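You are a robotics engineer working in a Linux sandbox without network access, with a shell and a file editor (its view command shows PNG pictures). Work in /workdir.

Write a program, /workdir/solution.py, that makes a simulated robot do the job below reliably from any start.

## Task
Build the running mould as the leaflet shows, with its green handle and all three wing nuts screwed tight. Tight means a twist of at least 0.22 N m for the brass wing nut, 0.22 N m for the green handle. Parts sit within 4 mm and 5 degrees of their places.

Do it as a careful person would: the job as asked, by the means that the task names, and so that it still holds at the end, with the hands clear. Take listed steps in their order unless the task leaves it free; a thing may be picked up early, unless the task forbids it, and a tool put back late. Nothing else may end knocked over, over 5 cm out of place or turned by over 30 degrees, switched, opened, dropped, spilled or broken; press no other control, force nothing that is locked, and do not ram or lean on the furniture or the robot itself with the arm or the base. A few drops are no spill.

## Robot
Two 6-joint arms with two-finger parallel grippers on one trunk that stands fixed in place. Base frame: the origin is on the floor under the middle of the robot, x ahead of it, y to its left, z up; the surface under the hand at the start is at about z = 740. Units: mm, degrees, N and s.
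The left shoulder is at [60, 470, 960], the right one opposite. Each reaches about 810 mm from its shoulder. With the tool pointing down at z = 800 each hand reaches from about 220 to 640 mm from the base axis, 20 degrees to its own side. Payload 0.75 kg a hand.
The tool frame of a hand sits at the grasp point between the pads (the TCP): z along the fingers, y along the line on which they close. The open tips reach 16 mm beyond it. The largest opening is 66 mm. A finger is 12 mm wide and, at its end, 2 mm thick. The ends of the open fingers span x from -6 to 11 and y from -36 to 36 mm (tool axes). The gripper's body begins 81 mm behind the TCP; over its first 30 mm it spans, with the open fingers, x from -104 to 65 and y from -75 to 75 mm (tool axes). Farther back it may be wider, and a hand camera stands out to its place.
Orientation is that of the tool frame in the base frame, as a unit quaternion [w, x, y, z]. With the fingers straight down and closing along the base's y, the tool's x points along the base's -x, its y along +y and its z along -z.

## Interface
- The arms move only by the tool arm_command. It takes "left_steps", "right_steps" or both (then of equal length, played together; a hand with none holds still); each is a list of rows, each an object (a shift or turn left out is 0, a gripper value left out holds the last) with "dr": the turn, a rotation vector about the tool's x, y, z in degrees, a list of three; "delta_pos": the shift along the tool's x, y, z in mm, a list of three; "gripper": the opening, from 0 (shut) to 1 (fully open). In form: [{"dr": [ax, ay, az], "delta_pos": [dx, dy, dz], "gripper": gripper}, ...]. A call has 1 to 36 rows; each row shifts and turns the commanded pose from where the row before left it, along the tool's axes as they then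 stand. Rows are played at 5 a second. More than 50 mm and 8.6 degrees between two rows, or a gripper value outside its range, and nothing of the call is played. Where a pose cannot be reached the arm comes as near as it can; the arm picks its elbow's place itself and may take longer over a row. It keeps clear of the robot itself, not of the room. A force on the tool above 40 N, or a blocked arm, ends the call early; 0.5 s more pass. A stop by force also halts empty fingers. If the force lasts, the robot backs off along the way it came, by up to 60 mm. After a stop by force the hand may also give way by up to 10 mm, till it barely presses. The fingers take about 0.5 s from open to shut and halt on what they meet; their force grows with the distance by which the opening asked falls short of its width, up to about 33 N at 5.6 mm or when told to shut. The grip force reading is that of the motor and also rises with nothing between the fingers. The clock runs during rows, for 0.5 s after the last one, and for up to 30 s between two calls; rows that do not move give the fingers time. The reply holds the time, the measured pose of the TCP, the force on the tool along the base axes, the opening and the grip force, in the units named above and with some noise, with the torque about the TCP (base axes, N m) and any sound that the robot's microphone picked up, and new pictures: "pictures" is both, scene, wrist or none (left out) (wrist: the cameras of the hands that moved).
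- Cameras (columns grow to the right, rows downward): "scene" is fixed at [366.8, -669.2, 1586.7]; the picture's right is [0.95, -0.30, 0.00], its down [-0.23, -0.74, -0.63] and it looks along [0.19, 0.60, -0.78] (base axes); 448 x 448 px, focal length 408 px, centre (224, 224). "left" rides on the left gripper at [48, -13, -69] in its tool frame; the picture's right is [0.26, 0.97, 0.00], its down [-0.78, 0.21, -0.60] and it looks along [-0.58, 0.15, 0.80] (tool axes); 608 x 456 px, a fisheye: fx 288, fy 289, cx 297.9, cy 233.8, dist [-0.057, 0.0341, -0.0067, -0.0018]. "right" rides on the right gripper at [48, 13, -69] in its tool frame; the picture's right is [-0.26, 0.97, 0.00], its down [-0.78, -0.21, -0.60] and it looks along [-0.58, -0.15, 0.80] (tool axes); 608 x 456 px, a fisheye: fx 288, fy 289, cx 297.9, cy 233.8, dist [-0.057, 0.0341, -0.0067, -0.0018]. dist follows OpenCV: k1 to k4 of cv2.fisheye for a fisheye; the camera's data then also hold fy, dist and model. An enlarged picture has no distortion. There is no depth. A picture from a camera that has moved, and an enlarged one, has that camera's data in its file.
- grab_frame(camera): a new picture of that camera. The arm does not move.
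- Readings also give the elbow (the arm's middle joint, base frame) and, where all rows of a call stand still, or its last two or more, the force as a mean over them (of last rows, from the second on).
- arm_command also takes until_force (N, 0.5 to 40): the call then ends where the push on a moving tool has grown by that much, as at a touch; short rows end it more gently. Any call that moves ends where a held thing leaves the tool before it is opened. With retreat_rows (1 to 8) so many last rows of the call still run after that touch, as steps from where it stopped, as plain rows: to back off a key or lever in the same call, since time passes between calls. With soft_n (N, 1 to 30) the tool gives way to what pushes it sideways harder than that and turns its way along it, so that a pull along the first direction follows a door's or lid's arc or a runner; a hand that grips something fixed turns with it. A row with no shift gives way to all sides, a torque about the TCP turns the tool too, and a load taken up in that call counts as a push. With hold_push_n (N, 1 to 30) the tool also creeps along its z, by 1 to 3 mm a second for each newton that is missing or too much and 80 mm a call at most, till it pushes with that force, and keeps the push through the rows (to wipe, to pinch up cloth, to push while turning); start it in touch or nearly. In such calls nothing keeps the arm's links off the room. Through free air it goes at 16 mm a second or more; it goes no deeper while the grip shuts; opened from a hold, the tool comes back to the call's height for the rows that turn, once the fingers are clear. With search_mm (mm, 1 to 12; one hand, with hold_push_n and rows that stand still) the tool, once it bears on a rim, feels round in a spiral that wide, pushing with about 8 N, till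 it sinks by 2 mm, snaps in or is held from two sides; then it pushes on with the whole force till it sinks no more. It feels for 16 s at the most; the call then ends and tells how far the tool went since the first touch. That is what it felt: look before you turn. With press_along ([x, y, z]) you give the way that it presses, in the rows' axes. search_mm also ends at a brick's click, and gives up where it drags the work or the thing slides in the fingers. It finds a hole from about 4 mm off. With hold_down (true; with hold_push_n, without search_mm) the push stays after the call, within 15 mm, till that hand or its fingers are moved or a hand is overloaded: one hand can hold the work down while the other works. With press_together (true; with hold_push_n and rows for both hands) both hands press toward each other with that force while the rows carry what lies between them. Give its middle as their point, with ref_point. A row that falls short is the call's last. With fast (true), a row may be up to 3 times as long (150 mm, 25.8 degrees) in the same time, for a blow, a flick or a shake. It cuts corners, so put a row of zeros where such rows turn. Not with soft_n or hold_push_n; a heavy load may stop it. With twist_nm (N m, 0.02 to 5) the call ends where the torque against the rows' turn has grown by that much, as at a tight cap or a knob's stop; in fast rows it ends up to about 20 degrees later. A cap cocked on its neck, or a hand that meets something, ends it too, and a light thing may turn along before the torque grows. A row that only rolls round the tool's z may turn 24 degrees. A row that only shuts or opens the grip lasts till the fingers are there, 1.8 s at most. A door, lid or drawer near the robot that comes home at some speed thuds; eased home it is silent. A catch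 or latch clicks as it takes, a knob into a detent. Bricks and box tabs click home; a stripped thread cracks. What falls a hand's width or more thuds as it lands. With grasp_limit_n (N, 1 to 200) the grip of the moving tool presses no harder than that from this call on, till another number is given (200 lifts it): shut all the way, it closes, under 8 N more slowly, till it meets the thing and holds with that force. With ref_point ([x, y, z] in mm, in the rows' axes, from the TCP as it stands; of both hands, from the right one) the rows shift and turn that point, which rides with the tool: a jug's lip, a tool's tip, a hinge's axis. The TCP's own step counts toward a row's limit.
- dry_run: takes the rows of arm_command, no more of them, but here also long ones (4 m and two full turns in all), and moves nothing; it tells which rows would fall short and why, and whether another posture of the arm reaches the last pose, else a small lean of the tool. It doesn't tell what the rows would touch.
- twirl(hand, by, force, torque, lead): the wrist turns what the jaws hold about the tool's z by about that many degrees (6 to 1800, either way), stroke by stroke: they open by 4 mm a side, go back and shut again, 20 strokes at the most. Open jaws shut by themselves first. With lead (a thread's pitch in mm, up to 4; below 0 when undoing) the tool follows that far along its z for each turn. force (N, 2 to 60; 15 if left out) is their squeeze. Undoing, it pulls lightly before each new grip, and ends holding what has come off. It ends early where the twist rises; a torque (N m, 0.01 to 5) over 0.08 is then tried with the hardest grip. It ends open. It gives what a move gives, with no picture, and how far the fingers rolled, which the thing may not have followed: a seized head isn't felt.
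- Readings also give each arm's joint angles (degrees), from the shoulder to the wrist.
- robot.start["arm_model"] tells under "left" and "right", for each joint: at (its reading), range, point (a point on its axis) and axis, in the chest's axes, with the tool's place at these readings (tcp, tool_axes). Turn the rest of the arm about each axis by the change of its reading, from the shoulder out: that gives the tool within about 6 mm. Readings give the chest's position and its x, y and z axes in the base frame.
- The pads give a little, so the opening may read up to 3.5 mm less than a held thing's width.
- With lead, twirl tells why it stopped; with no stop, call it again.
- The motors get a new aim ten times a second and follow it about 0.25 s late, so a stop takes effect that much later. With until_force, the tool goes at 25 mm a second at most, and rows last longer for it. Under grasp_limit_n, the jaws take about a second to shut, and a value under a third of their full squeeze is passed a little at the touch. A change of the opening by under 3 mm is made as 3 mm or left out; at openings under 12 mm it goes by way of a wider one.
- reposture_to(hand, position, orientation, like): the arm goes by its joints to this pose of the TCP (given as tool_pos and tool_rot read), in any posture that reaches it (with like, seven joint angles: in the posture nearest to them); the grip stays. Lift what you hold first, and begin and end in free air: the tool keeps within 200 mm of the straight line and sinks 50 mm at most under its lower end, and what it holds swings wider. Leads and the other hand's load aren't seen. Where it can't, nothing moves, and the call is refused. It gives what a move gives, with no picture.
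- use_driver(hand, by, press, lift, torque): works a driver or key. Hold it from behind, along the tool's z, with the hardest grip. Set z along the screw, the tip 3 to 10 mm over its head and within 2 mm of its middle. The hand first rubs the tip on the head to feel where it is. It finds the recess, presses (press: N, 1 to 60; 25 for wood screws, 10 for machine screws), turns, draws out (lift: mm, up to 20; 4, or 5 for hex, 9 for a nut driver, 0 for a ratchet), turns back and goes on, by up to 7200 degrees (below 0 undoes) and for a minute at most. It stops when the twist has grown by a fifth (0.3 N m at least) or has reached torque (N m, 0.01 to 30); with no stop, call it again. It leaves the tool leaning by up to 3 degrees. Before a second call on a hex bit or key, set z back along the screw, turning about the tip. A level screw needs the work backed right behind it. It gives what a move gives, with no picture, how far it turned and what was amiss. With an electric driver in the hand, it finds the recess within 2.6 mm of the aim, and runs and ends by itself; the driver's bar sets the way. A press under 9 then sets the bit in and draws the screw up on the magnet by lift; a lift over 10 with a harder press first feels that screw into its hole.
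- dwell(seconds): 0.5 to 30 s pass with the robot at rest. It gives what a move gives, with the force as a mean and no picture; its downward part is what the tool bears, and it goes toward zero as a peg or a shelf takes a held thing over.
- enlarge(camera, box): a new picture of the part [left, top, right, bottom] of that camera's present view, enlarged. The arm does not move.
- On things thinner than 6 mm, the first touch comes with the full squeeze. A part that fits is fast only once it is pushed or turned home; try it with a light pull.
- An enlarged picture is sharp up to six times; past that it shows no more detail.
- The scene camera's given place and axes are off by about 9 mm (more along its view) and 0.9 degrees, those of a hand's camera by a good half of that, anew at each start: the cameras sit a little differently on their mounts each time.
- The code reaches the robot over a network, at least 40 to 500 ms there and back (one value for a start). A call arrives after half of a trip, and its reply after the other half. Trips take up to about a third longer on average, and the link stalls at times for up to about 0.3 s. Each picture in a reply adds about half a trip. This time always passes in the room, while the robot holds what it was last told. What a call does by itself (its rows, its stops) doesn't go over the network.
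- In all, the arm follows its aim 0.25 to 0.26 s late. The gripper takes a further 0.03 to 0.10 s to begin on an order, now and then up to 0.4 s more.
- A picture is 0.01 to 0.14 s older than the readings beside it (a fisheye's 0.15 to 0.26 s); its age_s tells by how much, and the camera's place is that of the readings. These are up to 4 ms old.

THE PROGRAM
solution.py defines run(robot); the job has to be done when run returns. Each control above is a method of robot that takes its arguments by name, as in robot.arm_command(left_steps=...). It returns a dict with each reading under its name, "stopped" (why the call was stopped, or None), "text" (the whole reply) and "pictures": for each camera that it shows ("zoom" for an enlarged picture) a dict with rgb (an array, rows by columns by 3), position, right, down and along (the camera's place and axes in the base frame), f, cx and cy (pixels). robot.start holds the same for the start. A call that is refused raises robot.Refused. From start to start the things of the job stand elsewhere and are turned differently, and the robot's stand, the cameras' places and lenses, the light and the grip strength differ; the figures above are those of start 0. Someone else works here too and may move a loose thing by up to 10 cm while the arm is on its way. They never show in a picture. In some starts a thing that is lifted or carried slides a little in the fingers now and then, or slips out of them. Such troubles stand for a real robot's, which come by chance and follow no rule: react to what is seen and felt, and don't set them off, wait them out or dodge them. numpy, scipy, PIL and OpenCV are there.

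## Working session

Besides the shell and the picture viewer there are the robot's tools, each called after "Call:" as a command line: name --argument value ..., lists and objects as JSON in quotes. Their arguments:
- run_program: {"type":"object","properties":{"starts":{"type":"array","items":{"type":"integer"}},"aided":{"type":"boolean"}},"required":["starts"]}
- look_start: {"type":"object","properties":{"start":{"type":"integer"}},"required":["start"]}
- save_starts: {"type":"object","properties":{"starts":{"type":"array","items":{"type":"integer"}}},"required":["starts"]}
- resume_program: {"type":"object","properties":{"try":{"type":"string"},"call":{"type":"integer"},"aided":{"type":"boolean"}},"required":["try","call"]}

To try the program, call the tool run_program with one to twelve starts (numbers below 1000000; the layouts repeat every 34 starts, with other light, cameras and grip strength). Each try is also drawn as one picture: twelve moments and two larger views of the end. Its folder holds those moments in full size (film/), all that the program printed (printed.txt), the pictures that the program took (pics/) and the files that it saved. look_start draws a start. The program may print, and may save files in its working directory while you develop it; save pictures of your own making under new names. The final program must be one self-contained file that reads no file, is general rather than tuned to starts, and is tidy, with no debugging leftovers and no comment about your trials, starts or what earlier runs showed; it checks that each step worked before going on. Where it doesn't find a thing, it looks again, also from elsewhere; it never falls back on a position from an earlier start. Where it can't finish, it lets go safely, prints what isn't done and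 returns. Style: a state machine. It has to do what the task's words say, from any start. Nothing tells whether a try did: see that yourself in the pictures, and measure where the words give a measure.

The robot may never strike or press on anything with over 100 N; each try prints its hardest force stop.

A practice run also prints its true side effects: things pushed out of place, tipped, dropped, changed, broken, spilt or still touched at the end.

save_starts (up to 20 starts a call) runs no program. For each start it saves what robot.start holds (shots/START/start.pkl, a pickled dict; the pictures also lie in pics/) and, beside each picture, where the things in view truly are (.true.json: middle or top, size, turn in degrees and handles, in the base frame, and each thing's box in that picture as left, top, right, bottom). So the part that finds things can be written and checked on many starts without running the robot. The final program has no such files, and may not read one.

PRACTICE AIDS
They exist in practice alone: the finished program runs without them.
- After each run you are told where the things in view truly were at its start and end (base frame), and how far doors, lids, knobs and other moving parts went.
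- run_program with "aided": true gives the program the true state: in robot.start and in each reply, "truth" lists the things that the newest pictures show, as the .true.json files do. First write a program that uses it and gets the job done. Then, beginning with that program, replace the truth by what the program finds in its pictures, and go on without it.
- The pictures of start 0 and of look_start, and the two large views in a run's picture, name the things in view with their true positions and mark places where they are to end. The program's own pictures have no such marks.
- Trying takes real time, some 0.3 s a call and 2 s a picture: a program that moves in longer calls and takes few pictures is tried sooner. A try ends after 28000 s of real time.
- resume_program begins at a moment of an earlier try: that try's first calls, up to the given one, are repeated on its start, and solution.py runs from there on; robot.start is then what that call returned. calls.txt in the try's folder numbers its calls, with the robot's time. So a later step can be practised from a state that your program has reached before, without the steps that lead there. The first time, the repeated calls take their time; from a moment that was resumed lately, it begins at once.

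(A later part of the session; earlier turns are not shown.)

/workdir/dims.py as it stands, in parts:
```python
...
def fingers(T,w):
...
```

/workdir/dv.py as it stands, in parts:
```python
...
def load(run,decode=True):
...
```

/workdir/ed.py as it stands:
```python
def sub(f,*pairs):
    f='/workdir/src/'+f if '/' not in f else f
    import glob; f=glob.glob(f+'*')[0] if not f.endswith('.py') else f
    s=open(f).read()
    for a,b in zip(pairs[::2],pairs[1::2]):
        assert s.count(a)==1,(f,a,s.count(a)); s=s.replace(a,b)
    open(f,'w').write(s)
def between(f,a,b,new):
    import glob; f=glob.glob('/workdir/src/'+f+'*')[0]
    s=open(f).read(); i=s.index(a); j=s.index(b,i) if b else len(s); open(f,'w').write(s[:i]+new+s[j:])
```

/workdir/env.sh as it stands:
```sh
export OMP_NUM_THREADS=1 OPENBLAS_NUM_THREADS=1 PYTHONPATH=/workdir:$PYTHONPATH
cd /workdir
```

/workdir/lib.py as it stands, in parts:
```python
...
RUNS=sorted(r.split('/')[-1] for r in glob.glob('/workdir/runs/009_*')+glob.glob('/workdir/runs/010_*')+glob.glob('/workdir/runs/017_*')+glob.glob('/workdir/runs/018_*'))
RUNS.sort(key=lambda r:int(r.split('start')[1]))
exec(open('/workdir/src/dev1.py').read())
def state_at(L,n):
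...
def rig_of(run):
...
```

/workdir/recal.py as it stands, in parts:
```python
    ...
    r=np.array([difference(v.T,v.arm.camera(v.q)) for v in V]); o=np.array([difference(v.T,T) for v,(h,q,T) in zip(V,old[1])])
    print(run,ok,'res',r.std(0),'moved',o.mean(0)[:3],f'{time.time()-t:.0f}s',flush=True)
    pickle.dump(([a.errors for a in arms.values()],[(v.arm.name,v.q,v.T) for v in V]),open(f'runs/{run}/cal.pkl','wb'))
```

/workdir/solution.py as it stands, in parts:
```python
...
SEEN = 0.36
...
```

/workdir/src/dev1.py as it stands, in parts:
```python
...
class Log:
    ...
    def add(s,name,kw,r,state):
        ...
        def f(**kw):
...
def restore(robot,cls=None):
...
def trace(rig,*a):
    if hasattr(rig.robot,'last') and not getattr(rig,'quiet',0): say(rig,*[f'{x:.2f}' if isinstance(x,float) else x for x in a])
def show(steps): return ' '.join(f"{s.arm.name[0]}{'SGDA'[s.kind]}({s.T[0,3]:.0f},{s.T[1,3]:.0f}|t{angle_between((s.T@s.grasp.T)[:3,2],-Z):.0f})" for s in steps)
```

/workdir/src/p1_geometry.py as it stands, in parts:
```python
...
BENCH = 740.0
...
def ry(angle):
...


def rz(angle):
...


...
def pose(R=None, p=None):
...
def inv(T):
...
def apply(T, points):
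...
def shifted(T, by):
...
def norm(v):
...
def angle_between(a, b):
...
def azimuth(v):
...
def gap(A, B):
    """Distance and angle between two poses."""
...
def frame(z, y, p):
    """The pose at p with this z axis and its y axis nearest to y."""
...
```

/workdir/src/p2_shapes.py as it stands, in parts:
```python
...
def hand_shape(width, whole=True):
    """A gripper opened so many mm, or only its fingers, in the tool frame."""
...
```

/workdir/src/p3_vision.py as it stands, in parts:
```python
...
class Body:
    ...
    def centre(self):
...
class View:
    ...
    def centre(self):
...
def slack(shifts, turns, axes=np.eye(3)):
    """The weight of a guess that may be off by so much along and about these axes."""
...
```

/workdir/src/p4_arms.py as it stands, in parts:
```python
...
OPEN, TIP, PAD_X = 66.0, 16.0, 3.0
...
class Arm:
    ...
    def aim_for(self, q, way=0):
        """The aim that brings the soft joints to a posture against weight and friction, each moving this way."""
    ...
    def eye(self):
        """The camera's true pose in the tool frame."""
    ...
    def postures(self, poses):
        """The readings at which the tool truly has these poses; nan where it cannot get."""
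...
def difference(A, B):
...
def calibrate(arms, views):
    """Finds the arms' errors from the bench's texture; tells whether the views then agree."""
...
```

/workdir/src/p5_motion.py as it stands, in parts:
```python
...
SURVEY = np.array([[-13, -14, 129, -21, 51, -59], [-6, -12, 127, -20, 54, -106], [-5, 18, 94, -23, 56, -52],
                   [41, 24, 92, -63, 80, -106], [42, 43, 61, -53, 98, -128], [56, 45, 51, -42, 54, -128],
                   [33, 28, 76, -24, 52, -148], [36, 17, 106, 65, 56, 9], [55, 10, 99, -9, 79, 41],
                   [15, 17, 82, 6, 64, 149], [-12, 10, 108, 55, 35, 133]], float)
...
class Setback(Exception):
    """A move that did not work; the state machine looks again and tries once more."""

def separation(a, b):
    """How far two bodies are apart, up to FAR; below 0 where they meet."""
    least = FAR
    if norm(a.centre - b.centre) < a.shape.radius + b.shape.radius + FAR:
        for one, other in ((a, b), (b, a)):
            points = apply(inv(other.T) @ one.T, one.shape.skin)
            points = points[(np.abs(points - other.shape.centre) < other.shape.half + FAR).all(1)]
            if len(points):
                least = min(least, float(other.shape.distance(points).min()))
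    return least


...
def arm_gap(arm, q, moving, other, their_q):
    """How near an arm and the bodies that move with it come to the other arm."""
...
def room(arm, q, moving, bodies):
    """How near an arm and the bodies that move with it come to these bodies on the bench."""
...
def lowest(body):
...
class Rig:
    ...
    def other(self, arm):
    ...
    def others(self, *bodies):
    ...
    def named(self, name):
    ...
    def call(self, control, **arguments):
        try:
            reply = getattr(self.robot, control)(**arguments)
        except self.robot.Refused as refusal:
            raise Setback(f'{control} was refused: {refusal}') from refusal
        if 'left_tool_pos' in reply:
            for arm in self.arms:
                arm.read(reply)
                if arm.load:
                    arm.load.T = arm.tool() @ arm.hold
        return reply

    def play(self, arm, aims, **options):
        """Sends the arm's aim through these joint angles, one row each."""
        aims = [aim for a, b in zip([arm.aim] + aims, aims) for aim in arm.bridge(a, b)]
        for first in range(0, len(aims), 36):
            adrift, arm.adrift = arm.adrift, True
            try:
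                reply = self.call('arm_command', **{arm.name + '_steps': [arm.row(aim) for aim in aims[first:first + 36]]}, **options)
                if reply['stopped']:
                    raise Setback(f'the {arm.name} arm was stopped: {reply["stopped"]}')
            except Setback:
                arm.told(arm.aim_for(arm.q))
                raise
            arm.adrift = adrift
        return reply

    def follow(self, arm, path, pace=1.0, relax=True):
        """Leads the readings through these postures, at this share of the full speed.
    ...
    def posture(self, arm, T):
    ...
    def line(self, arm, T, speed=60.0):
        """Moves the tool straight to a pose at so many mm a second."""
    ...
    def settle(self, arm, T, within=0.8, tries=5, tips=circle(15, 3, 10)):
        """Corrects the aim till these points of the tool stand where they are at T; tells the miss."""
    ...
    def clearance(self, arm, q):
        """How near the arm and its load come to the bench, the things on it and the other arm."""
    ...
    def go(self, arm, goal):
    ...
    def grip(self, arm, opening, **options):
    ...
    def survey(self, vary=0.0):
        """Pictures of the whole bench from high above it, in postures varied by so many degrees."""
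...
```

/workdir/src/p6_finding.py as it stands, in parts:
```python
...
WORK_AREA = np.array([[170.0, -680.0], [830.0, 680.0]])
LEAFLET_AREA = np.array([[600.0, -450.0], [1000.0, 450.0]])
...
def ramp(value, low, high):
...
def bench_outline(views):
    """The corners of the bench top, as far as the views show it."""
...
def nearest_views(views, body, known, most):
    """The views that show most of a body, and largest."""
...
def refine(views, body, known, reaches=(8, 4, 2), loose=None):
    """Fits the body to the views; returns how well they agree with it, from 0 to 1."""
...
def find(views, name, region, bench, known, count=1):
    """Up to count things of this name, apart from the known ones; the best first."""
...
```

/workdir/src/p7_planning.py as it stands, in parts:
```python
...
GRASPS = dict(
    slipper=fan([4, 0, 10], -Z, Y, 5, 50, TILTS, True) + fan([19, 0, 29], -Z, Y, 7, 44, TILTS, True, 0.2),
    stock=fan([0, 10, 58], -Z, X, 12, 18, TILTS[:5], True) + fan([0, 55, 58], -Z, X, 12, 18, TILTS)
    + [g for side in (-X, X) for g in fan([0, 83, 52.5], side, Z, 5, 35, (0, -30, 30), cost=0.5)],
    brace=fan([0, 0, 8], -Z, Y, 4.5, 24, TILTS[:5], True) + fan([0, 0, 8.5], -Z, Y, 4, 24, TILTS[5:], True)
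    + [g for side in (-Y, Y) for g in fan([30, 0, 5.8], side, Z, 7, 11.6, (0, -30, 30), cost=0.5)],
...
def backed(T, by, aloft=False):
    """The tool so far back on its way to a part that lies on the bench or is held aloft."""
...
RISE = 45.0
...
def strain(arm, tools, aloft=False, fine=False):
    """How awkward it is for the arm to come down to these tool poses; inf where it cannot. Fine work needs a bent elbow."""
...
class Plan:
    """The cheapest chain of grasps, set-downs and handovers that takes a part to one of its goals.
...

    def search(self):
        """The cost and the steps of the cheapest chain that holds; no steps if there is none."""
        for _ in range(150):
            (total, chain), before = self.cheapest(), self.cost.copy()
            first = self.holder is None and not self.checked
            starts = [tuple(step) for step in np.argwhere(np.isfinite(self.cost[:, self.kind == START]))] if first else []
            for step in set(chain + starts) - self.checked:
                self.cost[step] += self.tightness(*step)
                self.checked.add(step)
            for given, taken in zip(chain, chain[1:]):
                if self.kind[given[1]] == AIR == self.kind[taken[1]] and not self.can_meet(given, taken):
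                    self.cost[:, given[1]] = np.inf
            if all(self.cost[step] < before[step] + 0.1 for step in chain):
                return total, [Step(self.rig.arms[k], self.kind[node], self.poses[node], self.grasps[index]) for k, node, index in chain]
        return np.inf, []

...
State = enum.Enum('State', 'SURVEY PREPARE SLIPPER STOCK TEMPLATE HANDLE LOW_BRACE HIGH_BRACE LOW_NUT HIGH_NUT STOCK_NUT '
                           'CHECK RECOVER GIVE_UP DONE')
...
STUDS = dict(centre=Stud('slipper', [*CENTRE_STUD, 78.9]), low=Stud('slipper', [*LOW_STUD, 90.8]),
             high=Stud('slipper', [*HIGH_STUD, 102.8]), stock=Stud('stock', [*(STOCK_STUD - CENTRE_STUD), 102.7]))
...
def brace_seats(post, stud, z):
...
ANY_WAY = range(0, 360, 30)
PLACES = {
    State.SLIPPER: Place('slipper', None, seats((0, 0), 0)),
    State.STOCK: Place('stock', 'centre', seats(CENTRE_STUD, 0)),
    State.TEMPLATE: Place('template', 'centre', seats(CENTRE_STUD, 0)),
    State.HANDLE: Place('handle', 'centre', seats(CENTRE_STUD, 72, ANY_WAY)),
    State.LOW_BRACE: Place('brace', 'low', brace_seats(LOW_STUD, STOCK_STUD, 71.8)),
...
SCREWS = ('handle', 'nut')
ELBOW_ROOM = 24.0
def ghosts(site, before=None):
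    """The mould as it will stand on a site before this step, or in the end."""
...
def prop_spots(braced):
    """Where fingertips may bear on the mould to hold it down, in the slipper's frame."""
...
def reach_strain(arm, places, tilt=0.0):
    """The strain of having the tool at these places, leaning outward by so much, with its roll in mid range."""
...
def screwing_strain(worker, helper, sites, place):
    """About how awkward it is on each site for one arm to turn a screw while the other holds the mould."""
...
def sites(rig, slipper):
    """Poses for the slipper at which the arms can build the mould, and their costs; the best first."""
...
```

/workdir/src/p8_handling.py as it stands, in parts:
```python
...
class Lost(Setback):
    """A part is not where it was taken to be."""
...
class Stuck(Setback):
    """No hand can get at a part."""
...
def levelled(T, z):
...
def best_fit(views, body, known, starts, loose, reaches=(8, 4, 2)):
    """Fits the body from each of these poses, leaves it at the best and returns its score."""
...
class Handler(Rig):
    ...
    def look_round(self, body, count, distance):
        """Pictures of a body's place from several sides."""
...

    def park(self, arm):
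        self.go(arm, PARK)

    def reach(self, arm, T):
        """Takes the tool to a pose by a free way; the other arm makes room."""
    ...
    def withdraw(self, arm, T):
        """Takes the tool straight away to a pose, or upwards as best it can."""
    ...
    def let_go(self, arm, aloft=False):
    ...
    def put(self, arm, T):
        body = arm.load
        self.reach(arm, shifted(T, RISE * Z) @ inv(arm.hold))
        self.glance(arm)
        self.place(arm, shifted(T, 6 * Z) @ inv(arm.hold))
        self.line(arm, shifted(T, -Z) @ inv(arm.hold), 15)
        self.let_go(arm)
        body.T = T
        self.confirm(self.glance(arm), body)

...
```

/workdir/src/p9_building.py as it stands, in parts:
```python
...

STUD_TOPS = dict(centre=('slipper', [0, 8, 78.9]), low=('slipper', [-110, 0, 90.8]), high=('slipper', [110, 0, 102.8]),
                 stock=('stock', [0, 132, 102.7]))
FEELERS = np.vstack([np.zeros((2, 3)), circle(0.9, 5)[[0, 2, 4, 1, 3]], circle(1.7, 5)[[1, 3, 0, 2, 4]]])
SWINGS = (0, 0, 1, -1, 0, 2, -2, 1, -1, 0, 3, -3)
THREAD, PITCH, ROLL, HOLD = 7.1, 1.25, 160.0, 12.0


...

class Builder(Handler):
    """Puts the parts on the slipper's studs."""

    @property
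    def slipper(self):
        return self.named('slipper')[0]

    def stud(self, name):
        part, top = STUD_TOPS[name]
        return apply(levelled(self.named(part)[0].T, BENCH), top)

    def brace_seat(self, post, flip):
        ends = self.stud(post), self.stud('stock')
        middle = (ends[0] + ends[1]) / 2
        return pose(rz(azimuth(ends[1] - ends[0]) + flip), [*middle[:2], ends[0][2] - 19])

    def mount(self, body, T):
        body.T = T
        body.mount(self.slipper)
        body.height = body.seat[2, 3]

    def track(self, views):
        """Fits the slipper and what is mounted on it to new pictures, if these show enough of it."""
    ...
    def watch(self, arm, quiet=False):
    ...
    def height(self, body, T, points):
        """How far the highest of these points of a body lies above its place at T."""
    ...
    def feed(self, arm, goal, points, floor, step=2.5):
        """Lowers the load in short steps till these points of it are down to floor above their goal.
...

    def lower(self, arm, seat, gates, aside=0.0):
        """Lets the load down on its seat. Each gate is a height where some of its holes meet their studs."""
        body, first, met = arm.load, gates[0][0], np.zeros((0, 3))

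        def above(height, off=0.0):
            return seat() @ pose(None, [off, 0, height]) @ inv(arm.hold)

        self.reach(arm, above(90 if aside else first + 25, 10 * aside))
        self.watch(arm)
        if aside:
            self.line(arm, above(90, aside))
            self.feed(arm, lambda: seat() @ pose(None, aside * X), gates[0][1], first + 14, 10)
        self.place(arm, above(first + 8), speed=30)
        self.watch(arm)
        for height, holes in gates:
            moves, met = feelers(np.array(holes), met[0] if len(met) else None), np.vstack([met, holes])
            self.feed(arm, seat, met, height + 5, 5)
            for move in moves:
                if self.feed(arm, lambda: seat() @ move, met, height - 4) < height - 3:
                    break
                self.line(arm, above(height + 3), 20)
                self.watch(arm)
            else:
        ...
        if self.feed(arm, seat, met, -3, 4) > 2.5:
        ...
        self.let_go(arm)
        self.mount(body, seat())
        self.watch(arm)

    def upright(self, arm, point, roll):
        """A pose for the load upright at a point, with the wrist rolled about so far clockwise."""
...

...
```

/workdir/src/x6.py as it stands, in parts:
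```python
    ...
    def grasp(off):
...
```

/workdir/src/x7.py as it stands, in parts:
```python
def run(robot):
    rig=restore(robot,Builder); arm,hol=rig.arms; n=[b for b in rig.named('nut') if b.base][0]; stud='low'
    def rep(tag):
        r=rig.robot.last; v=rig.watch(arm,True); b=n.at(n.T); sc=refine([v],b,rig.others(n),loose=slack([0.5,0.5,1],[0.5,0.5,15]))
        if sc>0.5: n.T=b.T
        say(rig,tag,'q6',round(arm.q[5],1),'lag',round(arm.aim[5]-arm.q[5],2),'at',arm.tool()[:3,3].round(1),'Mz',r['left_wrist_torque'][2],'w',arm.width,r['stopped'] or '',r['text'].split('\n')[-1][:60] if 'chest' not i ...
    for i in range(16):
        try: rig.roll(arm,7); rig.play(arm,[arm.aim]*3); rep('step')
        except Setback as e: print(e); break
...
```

```bash
. /workdir/env.sh; python - <<'E'
from ed import *
between('p9','STUD_TOPS = ','FEELERS =','')
sub('p9',"THREAD, PITCH, ROLL, HOLD = 7.1, 1.25, 160.0, 12.0\n","")
between('p9','    def stud(self','    def mount(self','''    def stud(self, name):
        return apply(levelled(self.named(STUDS[name].part)[0].T, BENCH), STUDS[name].top)

    def seats(self, state):
        """Where the part of a step belongs, as the mould now stands."""
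        part, stud, nominal = PLACES[state]
        if part == 'template':
            return levelled(self.named('stock')[0].T, BENCH)[None]
        if part == 'brace':
            return brace_seats(self.stud(stud), self.stud('stock'), BENCH + nominal[0, 2, 3])
        if part in SCREWS:
            return seats(self.stud(stud)[:2], BENCH + nominal[0, 2, 3], ANY_WAY)
        return levelled(self.slipper.T, BENCH) @ nominal

''')
sub('p9','''class Builder(Handler):''','''def gates(state, flipped):
    """The heights above its seat at which a part's holes meet their studs, and these holes."""
    far = (-89 if flipped else 89) * X
    return {State.STOCK: [(61, [[0, 0, 18]]), (21.5, [[0, 25, 18]])], State.TEMPLATE: [(32.7, [[0, 132, 70]]), (8.9, [[0, 0, 70]])],
            State.LOW_BRACE: [(30.7, [far]), (19, [-far])], State.HIGH_BRACE: [(19, [far, -far])]}[state]


class Builder(Handler):''','''    def lower(self, arm, seat, gates, aside=0.0):
        """Lets the load down on its seat. Each gate is a height where some of its holes meet their studs."""
        body, first, met = arm.load, gates[0][0], np.zeros((0, 3))

''','''    def lower(self, arm, state, way):
        """Lets the load down over its studs, this way round. The template starts aside, so that its plate misses the stock."""
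        body, passes, met = arm.load, gates(state, way), np.zeros((0, 3))
        first, aside = passes[0][0], 4.0 * (state is State.TEMPLATE)

        def seat():
            return self.seats(state)[way]

''',"gates[0][1], first + 14","passes[0][1], first + 14","for height, holes in gates:","for height, holes in passes:",
"""        self.let_go(arm)
        self.mount(body, seat())
""","""        self.mount(body, seat())
        self.let_go(arm)
        self.mount(body, seat())
""")
sub('p9',"""        self.mount(body, seat())
        self.let_go(arm)
""","""        self.let_go(arm)
""")
between('p9','    def upright(self',None,'''
# ---------------------------------------------------------------- screwing

PITCH, ROLL, WIDE = 1.25, 160.0, 56.0
SEATED, HOLD = 0.07, 14.0
Twist = collections.namedtuple('Twist', 'behind deeper opening sweep torque')
TWISTS = dict(nut=Twist(80, 2, 22, 105, 0.38), handle=Twist(0, 0, 0, 70, 0.3))


class Screwer(Builder):
    """Turns the handle and the wing nuts on; the other hand holds the mould down for the last twist."""

    def upright(self, arm, point, roll):
        """A pose for the load upright at a point, with the wrist rolled about so far clockwise."""
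        outward = (point - arm.shoulder) * [1, 1, 0]
        T = frame(-Z, np.cross(Z, outward), point) @ pose(rz(roll)) @ arm.hold
        return pose(levelled(T, 0)[:3, :3], point)

    def roll(self, arm, by, rate=100.0, **options):
        """Turns only the wrist, clockwise by so many degrees, at so many a second."""
        count = max(int(np.ceil(abs(by) / rate * 5)), 1)
        aims = [arm.aim + np.eye(6)[5] * arm.side * by * share for share in np.linspace(0, 1, count + 1)[1:]]
        return self.play(arm, aims + aims[-1:], **options)

    def turn(self, arm, by, rate, torque):
        """Rolls the wrist till the twist has grown by so much; tells whether it has."""
        try:
            self.roll(arm, by, rate, twist_nm=torque)
        except Stopped as stop:
            if 'torque' not in str(stop):
                raise
            return True
        return False

    def on_stud(self, body, stud):
        return pose(levelled(body.T, 0)[:3, :3], [*self.stud(stud)[:2], body.T[2, 3]])

    def start_thread(self, arm, stud):
        """Sets the load on a stud, turns it till its thread has taken, and opens the fingers."""
        body, foot = arm.load, np.zeros((1, 3))

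        def at(height, roll, off=0):
            return self.upright(arm, self.stud(stud) + off + height * Z, roll)

        def wind(height, first, last, off):
            rolls = np.linspace(first, last, 17)[1:]
            self.follow(arm, [self.posture(arm, at(height, roll, off) @ inv(arm.hold)) for roll in rolls], relax=False)
            self.watch(arm)

        self.reach(arm, at(25, -ROLL) @ inv(arm.hold))
        self.watch(arm)
        for off in FEELERS[1:]:
            self.place(arm, at(5, -ROLL, off) @ inv(arm.hold), 1.0, 30)
            self.watch(arm)
            rest = self.feed(arm, lambda: at(0, -ROLL, off), foot, -4)
            wind(rest - 3.5, -ROLL, ROLL, off)
            sunk = self.height(body, at(0, ROLL), foot)
            trace(self, 'thread', rest, sunk, arm.q[5], arm.width)
            if sunk < -1.7:
                self.grip(arm, WIDE)
                arm.load = None
                return self.mount(body, self.on_stud(body, stud))
            wind(1, ROLL, -ROLL, off)
        raise Setback(f'the thread of the {body.name} does not take')

    def sight(self, arm, body, stud):
        """Sees how far a screw on its stud has turned and sunk."""
        view = self.watch(arm)
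        starts = [self.on_stud(body, stud) @ pose(rz(yaw)) for yaw in range(0, 180, 20 if body.name == 'nut' else 180)]
        before = body.T
        score = best_fit([view], body, self.others(body), starts, slack([0.5, 0.5, 1.5], [0.5, 0.5, 15]))
        trace(self, 'sight', body.name, score, 'height', body.T[2, 3] - self.stud(stud)[2], 'yaw', azimuth(body.seat[:3, 0]), difference(body.T, before)[[0, 1, 2, 5]])
        if score < SEEN:
            body.mount(None)
            raise Lost(body, 'is not on its stud')
        self.mount(body, self.on_stud(body, stud))

    def stances(self, arm, body, stud, behind, sweep):
        """Tool poses round a screw with the fingers so far behind its wings, from which the wrist can sweep on."""
        T = self.on_stud(body, stud)
        tools = np.array([T @ pose(rz(behind + yaw)) @ GRASPS[body.name][0].T for yaw in range(0, 360, 180 if body.name == 'nut' else 15)])
        rolls = arm.side * arm.postures(tools)[:, 5]
        return [tools[i] for i in np.argsort(rolls) if -ROLL - 6 < rolls[i] < ROLL + 6 - sweep]

    def hover(self, arm, body, stud, T):
        """Brings the open fingers above a tool pose at a screw."""
        self.back_off(arm)
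        self.grip(arm, WIDE)
        self.reach(arm, shifted(T, RISE * Z))

    def straddle(self, arm, body, stud, T):
        """Stands the open fingers round a screw in this pose, corrected by a look at the screw."""
        stance = inv(body.T) @ T

        def tool():
            options = [body.T @ pose(rz(yaw)) @ stance for yaw in (0, 180)]
            return min(options, key=lambda option: gap(option, T)[1])

        if arm.tool()[2, 3] > T[2, 3] + 15:
            self.sight(arm, body, stud)
            self.line(arm, tool(), 35)
        else:
            self.roll(arm, arm.side * (self.posture(arm, T)[5] - arm.q[5]))
        self.sight(arm, body, stud)
        if self.settle(arm, tool(), 0.9, 4) > 4:
            raise Setback(f'the fingers do not get round the {body.name}')

    def run_down(self, body, stud, seat):
        """Turns a screw down by strokes of the wrist, till it meets its seat at this height."""
        arm = min(self.arms, key=lambda arm: reach_strain(arm, body.centre[None] + 15 * Z)[0] + ramp(norm(arm.tool()[:3, 3] - body.centre), 50, 100))
        for _ in range(18):
            stances = self.stances(arm, body, stud, 0, 140)
            if not stances:
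                raise Lost(self.slipper, 'is out of reach')
            if arm.adrift or gap(arm.tool(), stances[0])[0] > 10:
                self.hover(arm, body, stud, stances[0])
            self.straddle(arm, body, stud, stances[0])
            self.grip(arm, 0)
            start, left = arm.side * arm.q[5], body.T[2, 3] - seat
            stopped = self.turn(arm, ROLL - start, 100 if left > 2.2 else 45, SEATED)
            rolled = arm.side * arm.q[5] - start
            trace(self, 'stroke', left, start, rolled, stopped, arm.twist, arm.width)
            self.mount(body, shifted(body.T @ pose(rz(-rolled)), -rolled / 360 * PITCH * Z))
            self.grip(arm, WIDE)
            if stopped and body.T[2, 3] < seat + 1.2:
                return self.back_off(arm)
        raise Setback(f'the {body.name} does not come down on its seat')

    def prop(self, worker, postures):
        """The cost and the pose with which the other hand's shut fingers best hold the mould, clear of the worker's postures."""
        arm, tools, best = self.other(worker), [], (np.inf, None)
        spots = apply(levelled(self.slipper.T, BENCH), prop_spots(any(brace.base for brace in self.named('brace'))))
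        for bearing, tilt, roll in itertools.product(range(0, 360, 20), (15, 30, 42, 54), range(0, 360, 30)):
            T = pose(rz(bearing) @ ry(180 - tilt) @ rz(roll)) @ pose(None, [-PAD_X, 0, -TIP])
            tools += [shifted(T, spot - apply(T, hand_shape(0).corners)[:, 2].min() * Z) for spot in spots]
        costs = strain(arm, np.array(tools), True)
        for index in np.argsort(costs)[:min(400, np.isfinite(costs).sum())]:
            cost = costs[index]
            for back in (0, RISE):
                T = backed(shifted(tools[index], 12 * Z), back, True)
                q, hand = arm.postures(T), arm.hand(T, 0)
                free = min(room(arm, q, [hand], self.bodies), lowest(hand)) if cost < best[0] and np.isfinite(q).all() else 0
                apart = min(arm_gap(arm, q, [hand], worker, posture) for posture in postures) if free > 6 else 0
                cost += ramp(free, 11, 6) + 2 * ramp(apart, 40, 15) if apart > 15 else np.inf
            best = min(best, (cost, tools[index]), key=lambda option: option[0])
        return best

    def hold_down(self, arm, T):
        above = shifted(T, 12 * Z)
        self.grip(arm, 0)
        self.go(arm, self.posture(arm, backed(above, RISE, True)))
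        self.place(arm, above, 2.5)
        self.line(arm, shifted(T, -Z), 20)
        way, aims = np.sign(self.posture(arm, shifted(T, -9 * Z)) - arm.q), []
        for arm.push in np.linspace(0, HOLD, 6):
            aims.append(arm.aim_for(arm.q, way))
        self.play(arm, aims + aims[-1:])
        trace(self, 'holding', difference(arm.tool(), T)[:3], apply(inv(self.slipper.T), T[:3, 3]), angle_between(T[:3, 2], -Z))
        if arm.tool()[2, 3] < T[2, 3] - 6:
            raise Setback('the holding hand has missed the mould')

    def back_off(self, arm):
        """Takes a hand up and away from what it is near."""
        if arm.push:
            arm.push = 0.0
            self.line(arm, shifted(arm.tool(), 12 * Z), 20)
            self.withdraw(arm, backed(arm.tool(), RISE, True))
        for _ in range(3):
            if self.clearance(arm, arm.q) < 15:
                self.withdraw(arm, shifted(arm.tool(), 35 * Z))

    def tighten(self, body, stud):
        """Twists a seated screw tight: the handle in the grip, a nut by the sides of its wings. Tells whether it is."""
        twist, options = TWISTS[body.name], []
        for arm in self.arms:
            for T in self.stances(arm, body, stud, twist.behind, twist.sweep)[::1 if body.name == 'nut' else 4]:
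                swept = [T @ pose(rz(roll)) for roll in np.linspace(0, twist.sweep, 4)] + [shifted(T, RISE * Z)]
                if np.isfinite(strain(arm, np.array(swept))).all():
                    cost, prop = self.prop(arm, arm.postures(np.array(swept)))
                    options.append((cost + reach_strain(arm, T[None, :3, 3])[0], arm, shifted(T, -twist.deeper * Z), prop))
        cost, arm, T, prop = min(options, key=lambda option: option[0], default=[np.inf] * 4)
        if not np.isfinite(cost):
            raise Setback('no hand can hold the mould')
        self.hover(arm, body, stud, T)
        self.hold_down(self.other(arm), prop)
        self.straddle(arm, body, stud, T)
        self.grip(arm, twist.opening)
        start = arm.q[5]
        tight = self.turn(arm, twist.sweep, 20, twist.torque)
        trace(self, 'twist', tight, arm.side * (arm.q[5] - start), arm.twist, arm.width)
        self.grip(arm, WIDE)
        self.sight(arm, body, stud)
        self.back_off(arm)
        self.back_off(self.other(arm))
        return tight


''')
sub('p5','''def separation(a, b):''','''class Stopped(Setback):
    """The robot has ended a move early."""


def separation(a, b):''',"raise Setback(f'the {arm.name} arm was stopped","raise Stopped(f'the {arm.name} arm was stopped",
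"""        for arm in self.arms:
            for q in SURVEY:
""","""        for arm in [arm for arm in self.arms if not arm.load]:
            for q in SURVEY:
""")
between('p8','    def search(self','    def park(self','''    def review(self, views):
        """Fits what lies on the bench to new views, and searches them for the things that are not where they were."""
        doubts = {}
        for body in self.others(*(arm.load for arm in self.arms)):
            twin, known = body.at(body.T), self.others(body)
            near = nearest_views(views, twin, known, 6) if body.base is None else []
            score = refine(near, twin, known) if near else 1.0
            body.T = twin.T if score > SEEN else body.T
            if score < 0.55:
                doubts[body] = score
        for body, score in list(doubts.items()):
            known = self.others(*doubts, *(other for other in self.bodies if other.base is body))
            found = find(views, body.name, LEAFLET_AREA if body.name == 'leaflet' else WORK_AREA, self.bench, known)
            trace(self, 'doubt', body.name, score, *[x for f in found for x in (f.score, difference(f.T, body.T))])
            if found and found[0].score > score:
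                body.T = found[0].T
            elif score < SEEN and body.name in GRASPS:
                raise Lost(body, 'is nowhere to be seen')
            del doubts[body]

''')
open('src/p9z_job.py','w').write('''# ---------------------------------------------------------------- the job

THINGS = dict(leaflet=1, stock=1, slipper=1, brace=2, template=1, rest=1, handle=1, nut=3)
PATIENCE = 8


class Job(Screwer):
    """The state machine: a state for each step of the leaflet, and one that deals with setbacks."""

    def __init__(self, robot):
        super().__init__(robot)
        self.site = self.trouble = None
        self.parts, self.finished, self.setbacks = {}, set(), collections.Counter()

    def run(self):
        handlers = {State.SURVEY: self.look_about, State.PREPARE: self.prepare, State.SLIPPER: self.set_slipper,
                    State.CHECK: self.check, State.RECOVER: self.recover, State.GIVE_UP: self.give_up}
        handlers.update({state: functools.partial(self.screw_on if place.part in SCREWS else self.put_on, state)
                         for state, place in PLACES.items() if place.stud})
        state = self.pending()
        while state is not State.DONE:
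            try:
                trace(self, '==', state.name)
                state = handlers[state]()
            except Exception as trouble:
                print(f'{state.name}: {trouble}')
                trace(self, blame(trouble))
                self.trouble = trouble
                self.setbacks[self.pending()] += 1
                if state is State.GIVE_UP:
                    return
                state = State.RECOVER if self.setbacks[self.pending()] < PATIENCE else State.GIVE_UP

    def pending(self):
        return next(state for state in State if state not in self.finished)

    def finish(self, state):
        self.finished.add(state)
        return self.pending()

    def part(self, state):
        """The part for a step: of like parts, the one in a hand, or else by the shortest ways."""
        if state in self.parts and self.parts[state].base:
            return self.parts[state]
        name = PLACES[state].part
        steps = [s for s, place in PLACES.items() if place.part == name and not (s in self.parts and self.parts[s].base)]
        loose, held = [body for body in self.named(name) if not body.base], [arm.load for arm in self.arms]

        def cost(order):
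            ways = [norm(body.centre - (self.site @ PLACES[s].seats[0])[:3, 3]) ** 2 for s, body in zip(steps, order)]
            return order[0] not in held, sum(ways)

        self.parts.update(zip(steps, min(itertools.permutations(loose), key=cost)))
        return self.parts[state]

    def look_about(self):
        """Calibrates the arms and finds all things; what is missing is sought again from other postures."""
        self.bodies, views = [], self.survey(10.0 * bool(self.setbacks))
        if not calibrate(self.arms, views):
            raise Setback('the pictures of the bench do not agree')
        self.bench = bench_outline(views)
        for again in (False, True):
            for name, count in THINGS.items():
                if len(self.named(name)) < count:
                    self.bodies += find(views, name, LEAFLET_AREA if name == 'leaflet' else WORK_AREA, self.bench, self.bodies,
                                        count - len(self.named(name)))
            missing = [name for name, count in THINGS.items() if len(self.named(name)) < count]
            trace(self, *[f'{b.name[:4]} {b.score:.2f}' for b in self.bodies], missing)
            if missing and not again:
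                views += self.survey(10.0)
        if set(missing) - {'leaflet'}:
            raise Setback(f'not found: {", ".join(missing)}')
        return self.finish(State.SURVEY)

    def prepare(self):
        """Chooses where to build, and clears that site."""
        if self.site is None:
            self.site = sites(self, self.slipper)[0][0]
            trace(self, 'site', self.site[:2, 3], azimuth(self.site[:3, 0]), gap(self.site, self.slipper.T))
        self.make_room(False)
        return self.finish(State.PREPARE)

    def make_room(self, foresee):
        """Puts aside the parts that lie on the site and, with foresight, those that the mould would bar the way to."""
        self.reserved = ghosts(self.site)
        for state in [state for state, place in PLACES.items() if place.stud and state not in self.finished] * 2:
            body, standing = self.part(state), ghosts(self.site, state)
            task = body, self.site @ PLACES[state].seats, 0.0, standing
            move = not body.base and min(separation(body, ghost) for ghost in standing[:2]) < ELBOW_ROOM - 6
            if foresee and not move and not body.base:
                move = Plan(self, *task, True).total + 0.7 < Plan(self, *task).total
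            if move or any(arm.load is body for arm in self.arms):
                self.put_aside(*task)

    def put_aside(self, body, goals, costs, standing):
        step = self.bring(body, goals, costs, standing, True)
        self.put(step.arm, step.T)

    def set_slipper(self):
        if gap(self.site, self.slipper.T) > (12,) or gap(self.site, self.slipper.T)[1] > 5:
            step = self.bring(self.slipper, [self.site])
            self.put(step.arm, step.T)
        self.site = levelled(self.slipper.T, BENCH)
        self.make_room(True)
        return self.finish(State.SLIPPER)

    def put_on(self, state):
        body = self.part(state)
        if not body.base:
            step = self.bring(body, self.seats(state))
            self.lower(step.arm, state, int(np.argmin([gap(seat, step.T)[1] for seat in self.seats(state)])))
        return self.finish(state)

    def screw_on(self, state):
        body, stud = self.part(state), PLACES[state].stud
        if not body.base:
            self.start_thread(self.bring(body, self.seats(state)).arm, stud)
        self.run_down(body, stud, self.seats(state)[0, 2, 3])
        if not self.tighten(body, stud):
            raise Setback(f'the {body.name} is not tight yet')
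        return self.finish(state)

    def check(self):
        """Looks the mould over from several sides and takes the hands away."""
        views = self.look_round(self.slipper.at(self.slipper.T @ pose(None, 50 * Y)), 3, 280)
        self.track(views)
        for state, body in self.parts.items():
            twin = body.at(body.T)
            score = refine(views, twin, self.others(body), loose=slack(3, 3))
            trace(self, state.name, score, difference(twin.T, body.T))
        for arm in self.arms:
            self.park(arm)
        print('The running mould is built.')
        return State.DONE

    def recover(self):
        """Frees the hands and looks again where everything is."""
        for arm in self.arms:
            if arm.load and arm.width < 0.5 * arm.grasp.width:
                arm.load = None
            if not arm.load and not arm.push and self.clearance(arm, arm.q) < 15:
                self.grip(arm, arm.width + 16)
            self.back_off(arm)
        if State.SURVEY in self.finished:
            views = self.survey(10.0 * (self.setbacks[self.pending()] > 1))
            if isinstance(self.trouble, Lost):
                views += self.look_round(self.trouble.body, 3, 200 + self.trouble.body.shape.radius)
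            self.review(views)
        return self.pending()

    def give_up(self):
        """Says what is not done, puts down what is held and takes the hands away."""
        print('Not done:', ', '.join(state.name.lower().replace('_', ' ') for state in PLACES if state not in self.finished))
        for arm in self.arms:
            self.back_off(arm)
            if arm.load:
                self.put_aside(arm.load, [arm.load.T], 0.0, [])
            self.park(arm)
        return State.DONE


def run(robot):
    Job(robot).run()
''')
open('src/dev1.py','a').write('''def blame(e):
    import traceback
    tb=traceback.extract_tb(e.__traceback__)
    s=type(e).__name__+' '+'>'.join(f'{f.name}:{f.lineno}' for f in tb[1:])
    if not isinstance(e,Setback): print(s); raise e
    return s
''')
open('src/go.py','w').write('''def run(robot):
    if 'CALL' in globals():
        rig=restore(robot,Job)
        for k,v in dict(site=None,trouble=None,parts={},finished={State.SURVEY},setbacks=collections.Counter()).items(): rig.__dict__.setdefault(k,v)
    else:
        robot=Log(robot); rig=Job(robot); robot.rig=rig
    rig.run(); finish(rig)
''')
E
cat > tsim.py <<'E'
"""kinematic dry run of the planning on the surveyed layouts"""
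from lib import *
class Sim(Job):
    def pick(s,arm,body,grasp): arm.load,arm.hold,arm.grasp=body,inv(grasp.T),grasp; s.log+='p'
    def put(s,arm,T): arm.load.T=T; arm.load=None; s.log+='d'
    def hand_over(s,giver,T,taker,grasp): b=giver.load; b.T=T; giver.load=None; taker.load,taker.hold,taker.grasp=b,inv(grasp.T),grasp; s.log+='H'
    def bring(s,body,goals,costs=0.0,ghosts=(),aside=False):
        P=Plan(s,body,goals,costs,ghosts,aside); s.log+=f' {body.name[:2]}{"~" if aside else ""}{P.total:.0f}'
        if V: print(body.name,aside,round(P.total,1),show(P.steps))
        if not P.steps: raise Stuck(body)
        step=P.steps[-1]; s.log+=''.join('p-dH'[x.kind] for x in P.steps[:-1]).replace('dp','d').replace('HH','H')[1:]
        step.arm.load,step.arm.hold,step.arm.grasp=body,inv(step.grasp.T),step.grasp
        return step
    def put(s,arm,T): arm.load.T=T; arm.load=None
    def lower(s,arm,state,way): b=arm.load; arm.load=None; s.mount(b,s.seats(state)[way]); s.log+=arm.name[0]
    def start_thread(s,arm,stud): b=arm.load; arm.load=None; s.mount(b,pose(rz(s.random.uniform(0,360)),s.stud(stud)-7*Z)); s.log+=arm.name[0]
    def run_down(s,*a): pass
    def tighten(s,body,stud):
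        c,arm,T,prop=s.team(body,stud); s.log+=f'[{c:.1f}]'; return True
V='-v' in sys.argv
for run in RUNS:
    n=int(run.split('start')[1])
    if not eval(sys.argv[1]): continue
    t=time.time(); rig=rig_of(run); rig.__class__=Sim; rig.__dict__.update(site=None,trouble=None,parts={},finished={State.SURVEY},setbacks=collections.Counter(),log='')
    for a in rig.arms: a.push=0.0
    try:
        c=sites(rig,rig.slipper)[1][0]; rig.log+=f'site {c:.1f}'
        rig.prepare(); rig.set_slipper(); rig.log+=' |'
        for st,p in PLACES.items():
            if p.stud: (rig.screw_on if p.part in SCREWS else rig.put_on)(st)
    except Setback as e: rig.log+=f' !!! {e}'
    print(n,f'{time.time()-t:.0f}s',rig.site[:2,3].round(),round(azimuth(rig.site[:3,0])),rig.log,flush=True)
E
python - <<'E'
from ed import *
between('p9','    def tighten(self','        self.hover(arm, body, stud, T)\n        self.hold_down','''    def team(self, body, stud):
        """The cost, the arm and the pose for the last twist of a screw, and the pose in which the other hand holds the mould."""
        twist, options = TWISTS[body.name], []
        for arm in self.arms:
            for T in self.stances(arm, body, stud, twist.behind, twist.sweep)[::1 if body.name == 'nut' else 4]:
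                swept = arm.postures(np.array([T @ pose(rz(roll)) for roll in np.linspace(0, twist.sweep, 4)] + [shifted(T, RISE * Z)]))
                cost = reach_strain(arm, T[None, :3, 3])[0]
                if np.isfinite(swept).all() and all(cost + 0.5 < option[0] for option in options):
                    holding, prop = self.prop(arm, swept)
                    options.append((cost + holding, arm, shifted(T, -twist.deeper * Z), prop))
        if not any(np.isfinite(option[0]) for option in options):
            raise Setback('no hand can hold the mould')
        return min(options, key=lambda option: option[0])

    def tighten(self, body, stud):
        """Twists a seated screw tight: the handle in the grip, a nut by the sides of its wings. Tells whether it is."""
        twist, (_, arm, T, prop) = TWISTS[body.name], self.team(body, stud)
''')
E
rm -f tmp/rig_*.pkl; (timeout 550 python tsim.py 'n in (0,2,4,6,8,10)' > tmp/s1.txt 2>&1 &) ; timeout 550 python tsim.py 'n in (1,3,5,7,9,11)' > tmp/s2.txt 2>&1; sleep 5; cat tmp/s1.txt tmp/s2.txt
```

```text
Traceback (most recent call last):
  File "/workdir/tsim.py", line 28, in <module>
    rig.prepare(); rig.set_slipper(); rig.log+=' |'
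    ~~~~~~~~~~~^^
  File "/workdir/src/p9z_job.py", line 79, in prepare
    trace(self, 'site', self.site[:2, 3], azimuth(self.site[:3, 0]), gap(self.site, self.slipper.T))
    ~~~~~^^^^^^^^^^^^^^^^^^^^^^^^^^^^^^^^^^^^^^^^^^^^^^^^^^^^^^^^^^^^^^^^^^^^^^^^^^^^^^^^^^^^^^^^^^^
  File "<string>", line 46, in trace
  File "<string>", line 43, in say
TypeError: unsupported operand type(s) for -: 'function' and 'int'
Traceback (most recent call last):
  File "/workdir/tsim.py", line 28, in <module>
    rig.prepare(); rig.set_slipper(); rig.log+=' |'
    ~~~~~~~~~~~^^
  File "/workdir/src/p9z_job.py", line 79, in prepare
    trace(self, 'site', self.site[:2, 3], azimuth(self.site[:3, 0]), gap(self.site, self.slipper.T))
    ~~~~~^^^^^^^^^^^^^^^^^^^^^^^^^^^^^^^^^^^^^^^^^^^^^^^^^^^^^^^^^^^^^^^^^^^^^^^^^^^^^^^^^^^^^^^^^^^
  File "<string>", line 46, in trace
  File "<string>", line 43, in say
TypeError: unsupported operand type(s) for -: 'function' and 'int'
```

```bash
. /workdir/env.sh; sed -i "s/if hasattr(rig.robot,'last') and not/if 'last' in getattr(rig.robot,'__dict__',{}) and not/" src/dev1.py;  (timeout 550 python tsim.py 'n in (0,2,4,6,8,10)' > tmp/s1.txt 2>&1 &) ; timeout 550 python tsim.py 'n in (1,3,5,7,9,11)' > tmp/s2.txt 2>&1; sleep 5; cat tmp/s1.txt tmp/s2.txt
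```

```text
0 30s [ 340. -160.] -80 site 13.4 sl6 ha~5 br~5 nu~5 nu~4 | st6ddr te6Hr ha2r[1.1] br2r br2r nu2r[2.8] nu8ddddr[0.1] nuinf !!! there is no free way to move the nut
2 24s [380.  80.] -170 site 7.4 sl3 ha~6 nu~6 nu~10 | st2l te6Hr ha2l[0.5] br3r br2r nu7ddl[0.7] nu3r[1.1] nu8ddddr !!! no hand can hold the mould
4 11s [ 340. -280.] -80 site 13.5 sl4 nu~6 nu~5 | st5ddr te6Hr ha6ddr[0.5] br3r br2r nu2r !!! no hand can hold the mould
6 13s [ 420. -240.] -20 site 13.2 br~5 sl11dd ha~5 nu~6 nu~8 nu~9 | st6ddr te5Hr ha2r[0.5] br2r brinf !!! there is no free way to move the brace
8 24s [360.  80.] -170 site 6.3 sl3 | st2l te6Hr ha6ddl[0.5] br3r br2r nu5ddl[0.2] nu9ddddl[0.8] nu7ddddr[3.8]
1 30s [320. 140.] -70 site 8.4 sl4 | st2l te2l ha8ddl[0.8] br4l br5r nu6ddl[0.1] nu6ddl[4.5] nuinf !!! there is no free way to move the nut
3 13s [ 440. -120.] 140 site 10.5 sl4 nu~7 | st6ddr te5Hr ha5ddr[0.9] br2r brinf !!! there is no free way to move the brace
5 22s [380. -80.] -10 site 12.3 br~5 sl5 | st3l te7Hr ha5ddr[0.2] br2r br3r nu8ddddr[3.0] nu6ddr[0.9] nu6ddl !!! no hand can hold the mould
7 13s [360. -60.] -110 site 13.4 sl3 nu~6 nu~8 | st3l te7Hr ha6ddr !!! no hand can hold the mould
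9 11s [ 380. -240.] -80 site 13.5 nu~5 sl9dd br~11 nu~8 | st6ddr te6Hr ha6ddr[0.4] brinf !!! there is no free way to move the brace
11 17s [380.  80.] -170 site 8.8 sl9dd ha~8 nu~6 ha~5 nu~5 | st2l te5Hr ha2l !!! no hand can hold the mould
```

```bash
. /workdir/env.sh; cat > tmp/t2.py <<'E'
from lib import *
for n,site,yaw,state in ((7,(360,-60),-110,State.HANDLE),(11,(380,80),-170,State.HANDLE),(4,(340,-280),-80,State.LOW_NUT),(2,(380,80),-170,State.STOCK_NUT),(5,(380,-80),-10,State.STOCK_NUT)):
    rig=rig_of([r for r in RUNS if r.endswith(f'start{n}')][0]); rig.__class__=Job
    for a in rig.arms: a.push=0.
    S=pose(rz(yaw),[*site,BENCH]); G=ghosts(S,State(state.value+1)); rig.bodies=[b for b in rig.bodies if b.name in('rest','leaflet')]+G
    for g in G[1:]: rig.mount(g,g.T)
    body=G[-1]; stud=PLACES[state].stud; print(n,state,body.T[:3,3].round(),[screwing_strain(a,rig.other(a),S[None],PLACES[state]).round(1) for a in rig.arms],[reach_strain(a,body.T[None,:3,3]+30*Z).round(1) for a in rig.arms])
    for yw in (0,45,90,135) if body.name=='nut' else (0,):
        body.T=pose(rz(yw),body.T[:3,3])
        for arm in rig.arms:
            tw=TWISTS[body.name]
            for T in rig.stances(arm,body,stud,tw.behind,tw.sweep)[::1 if body.name=='nut' else 4]:
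                swept=arm.postures(np.array([T@pose(rz(r)) for r in np.linspace(0,tw.sweep,4)]+[shifted(T,RISE*Z)]))
                if np.isfinite(swept).all():
                    t=time.time(); c,P=rig.prop(arm,swept); print('  ',yw,arm.name,round(arm.side*swept[0,5]),round(c,1),P is not None and (apply(inv(S)@P,[3,0,16]).round(),round(angle_between(P[:3,2],-Z))),f'{time.time()-t:.1f}s')
                else: print('  ',yw,arm.name,'nan',swept[:,5].round())
E
timeout 500 python tmp/t2.py
```

```text
7 State.HANDLE [368. -63. 812.] [array([inf]), array([4.2])] [array([inf]), array([0.])]
   0 right -156 inf False 0.6s
   0 right -96 inf False 0.6s
   0 right -36 inf False 0.6s
   0 right 24 inf False 0.6s
   0 right 84 inf False 0.6s
11 State.HANDLE [381.  72. 812.] [array([1.2]), array([inf])] [array([0.]), array([inf])]
   0 left -159 inf False 0.5s
   0 left -99 inf False 0.5s
   0 left -39 inf False 0.6s
   0 left 21 inf False 0.6s
   0 left 81 inf False 0.5s
4 State.LOW_NUT [ 321. -172.  824.] [array([inf]), array([4.3])] [array([inf]), array([0.])]
   0 right -126 inf False 0.5s
   0 right 54 inf False 0.5s
   45 right 9 inf False 0.5s
   90 right -36 inf False 0.5s
   135 right -81 inf False 0.5s
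2 State.STOCK_NUT [404. -58. 836.] [array([inf]), array([0.7])] [array([inf]), array([0.])]
   0 right -124 inf False 2.0s
   0 right 56 inf False 1.9s
   45 right 11 inf False 1.9s
   90 right -34 inf False 2.0s
   135 right -79 inf False 2.0s
5 State.STOCK_NUT [404.  58. 836.] [array([0.6]), array([inf])] [array([0.1]), array([inf])]
   0 left -44 inf False 2.0s
   45 left -89 inf False 1.9s
   90 left -134 3.9 (array([64., -8., 18.]), 15) 1.9s
   90 left 46 inf False 2.0s
   135 left 1 inf False 2.0s
```

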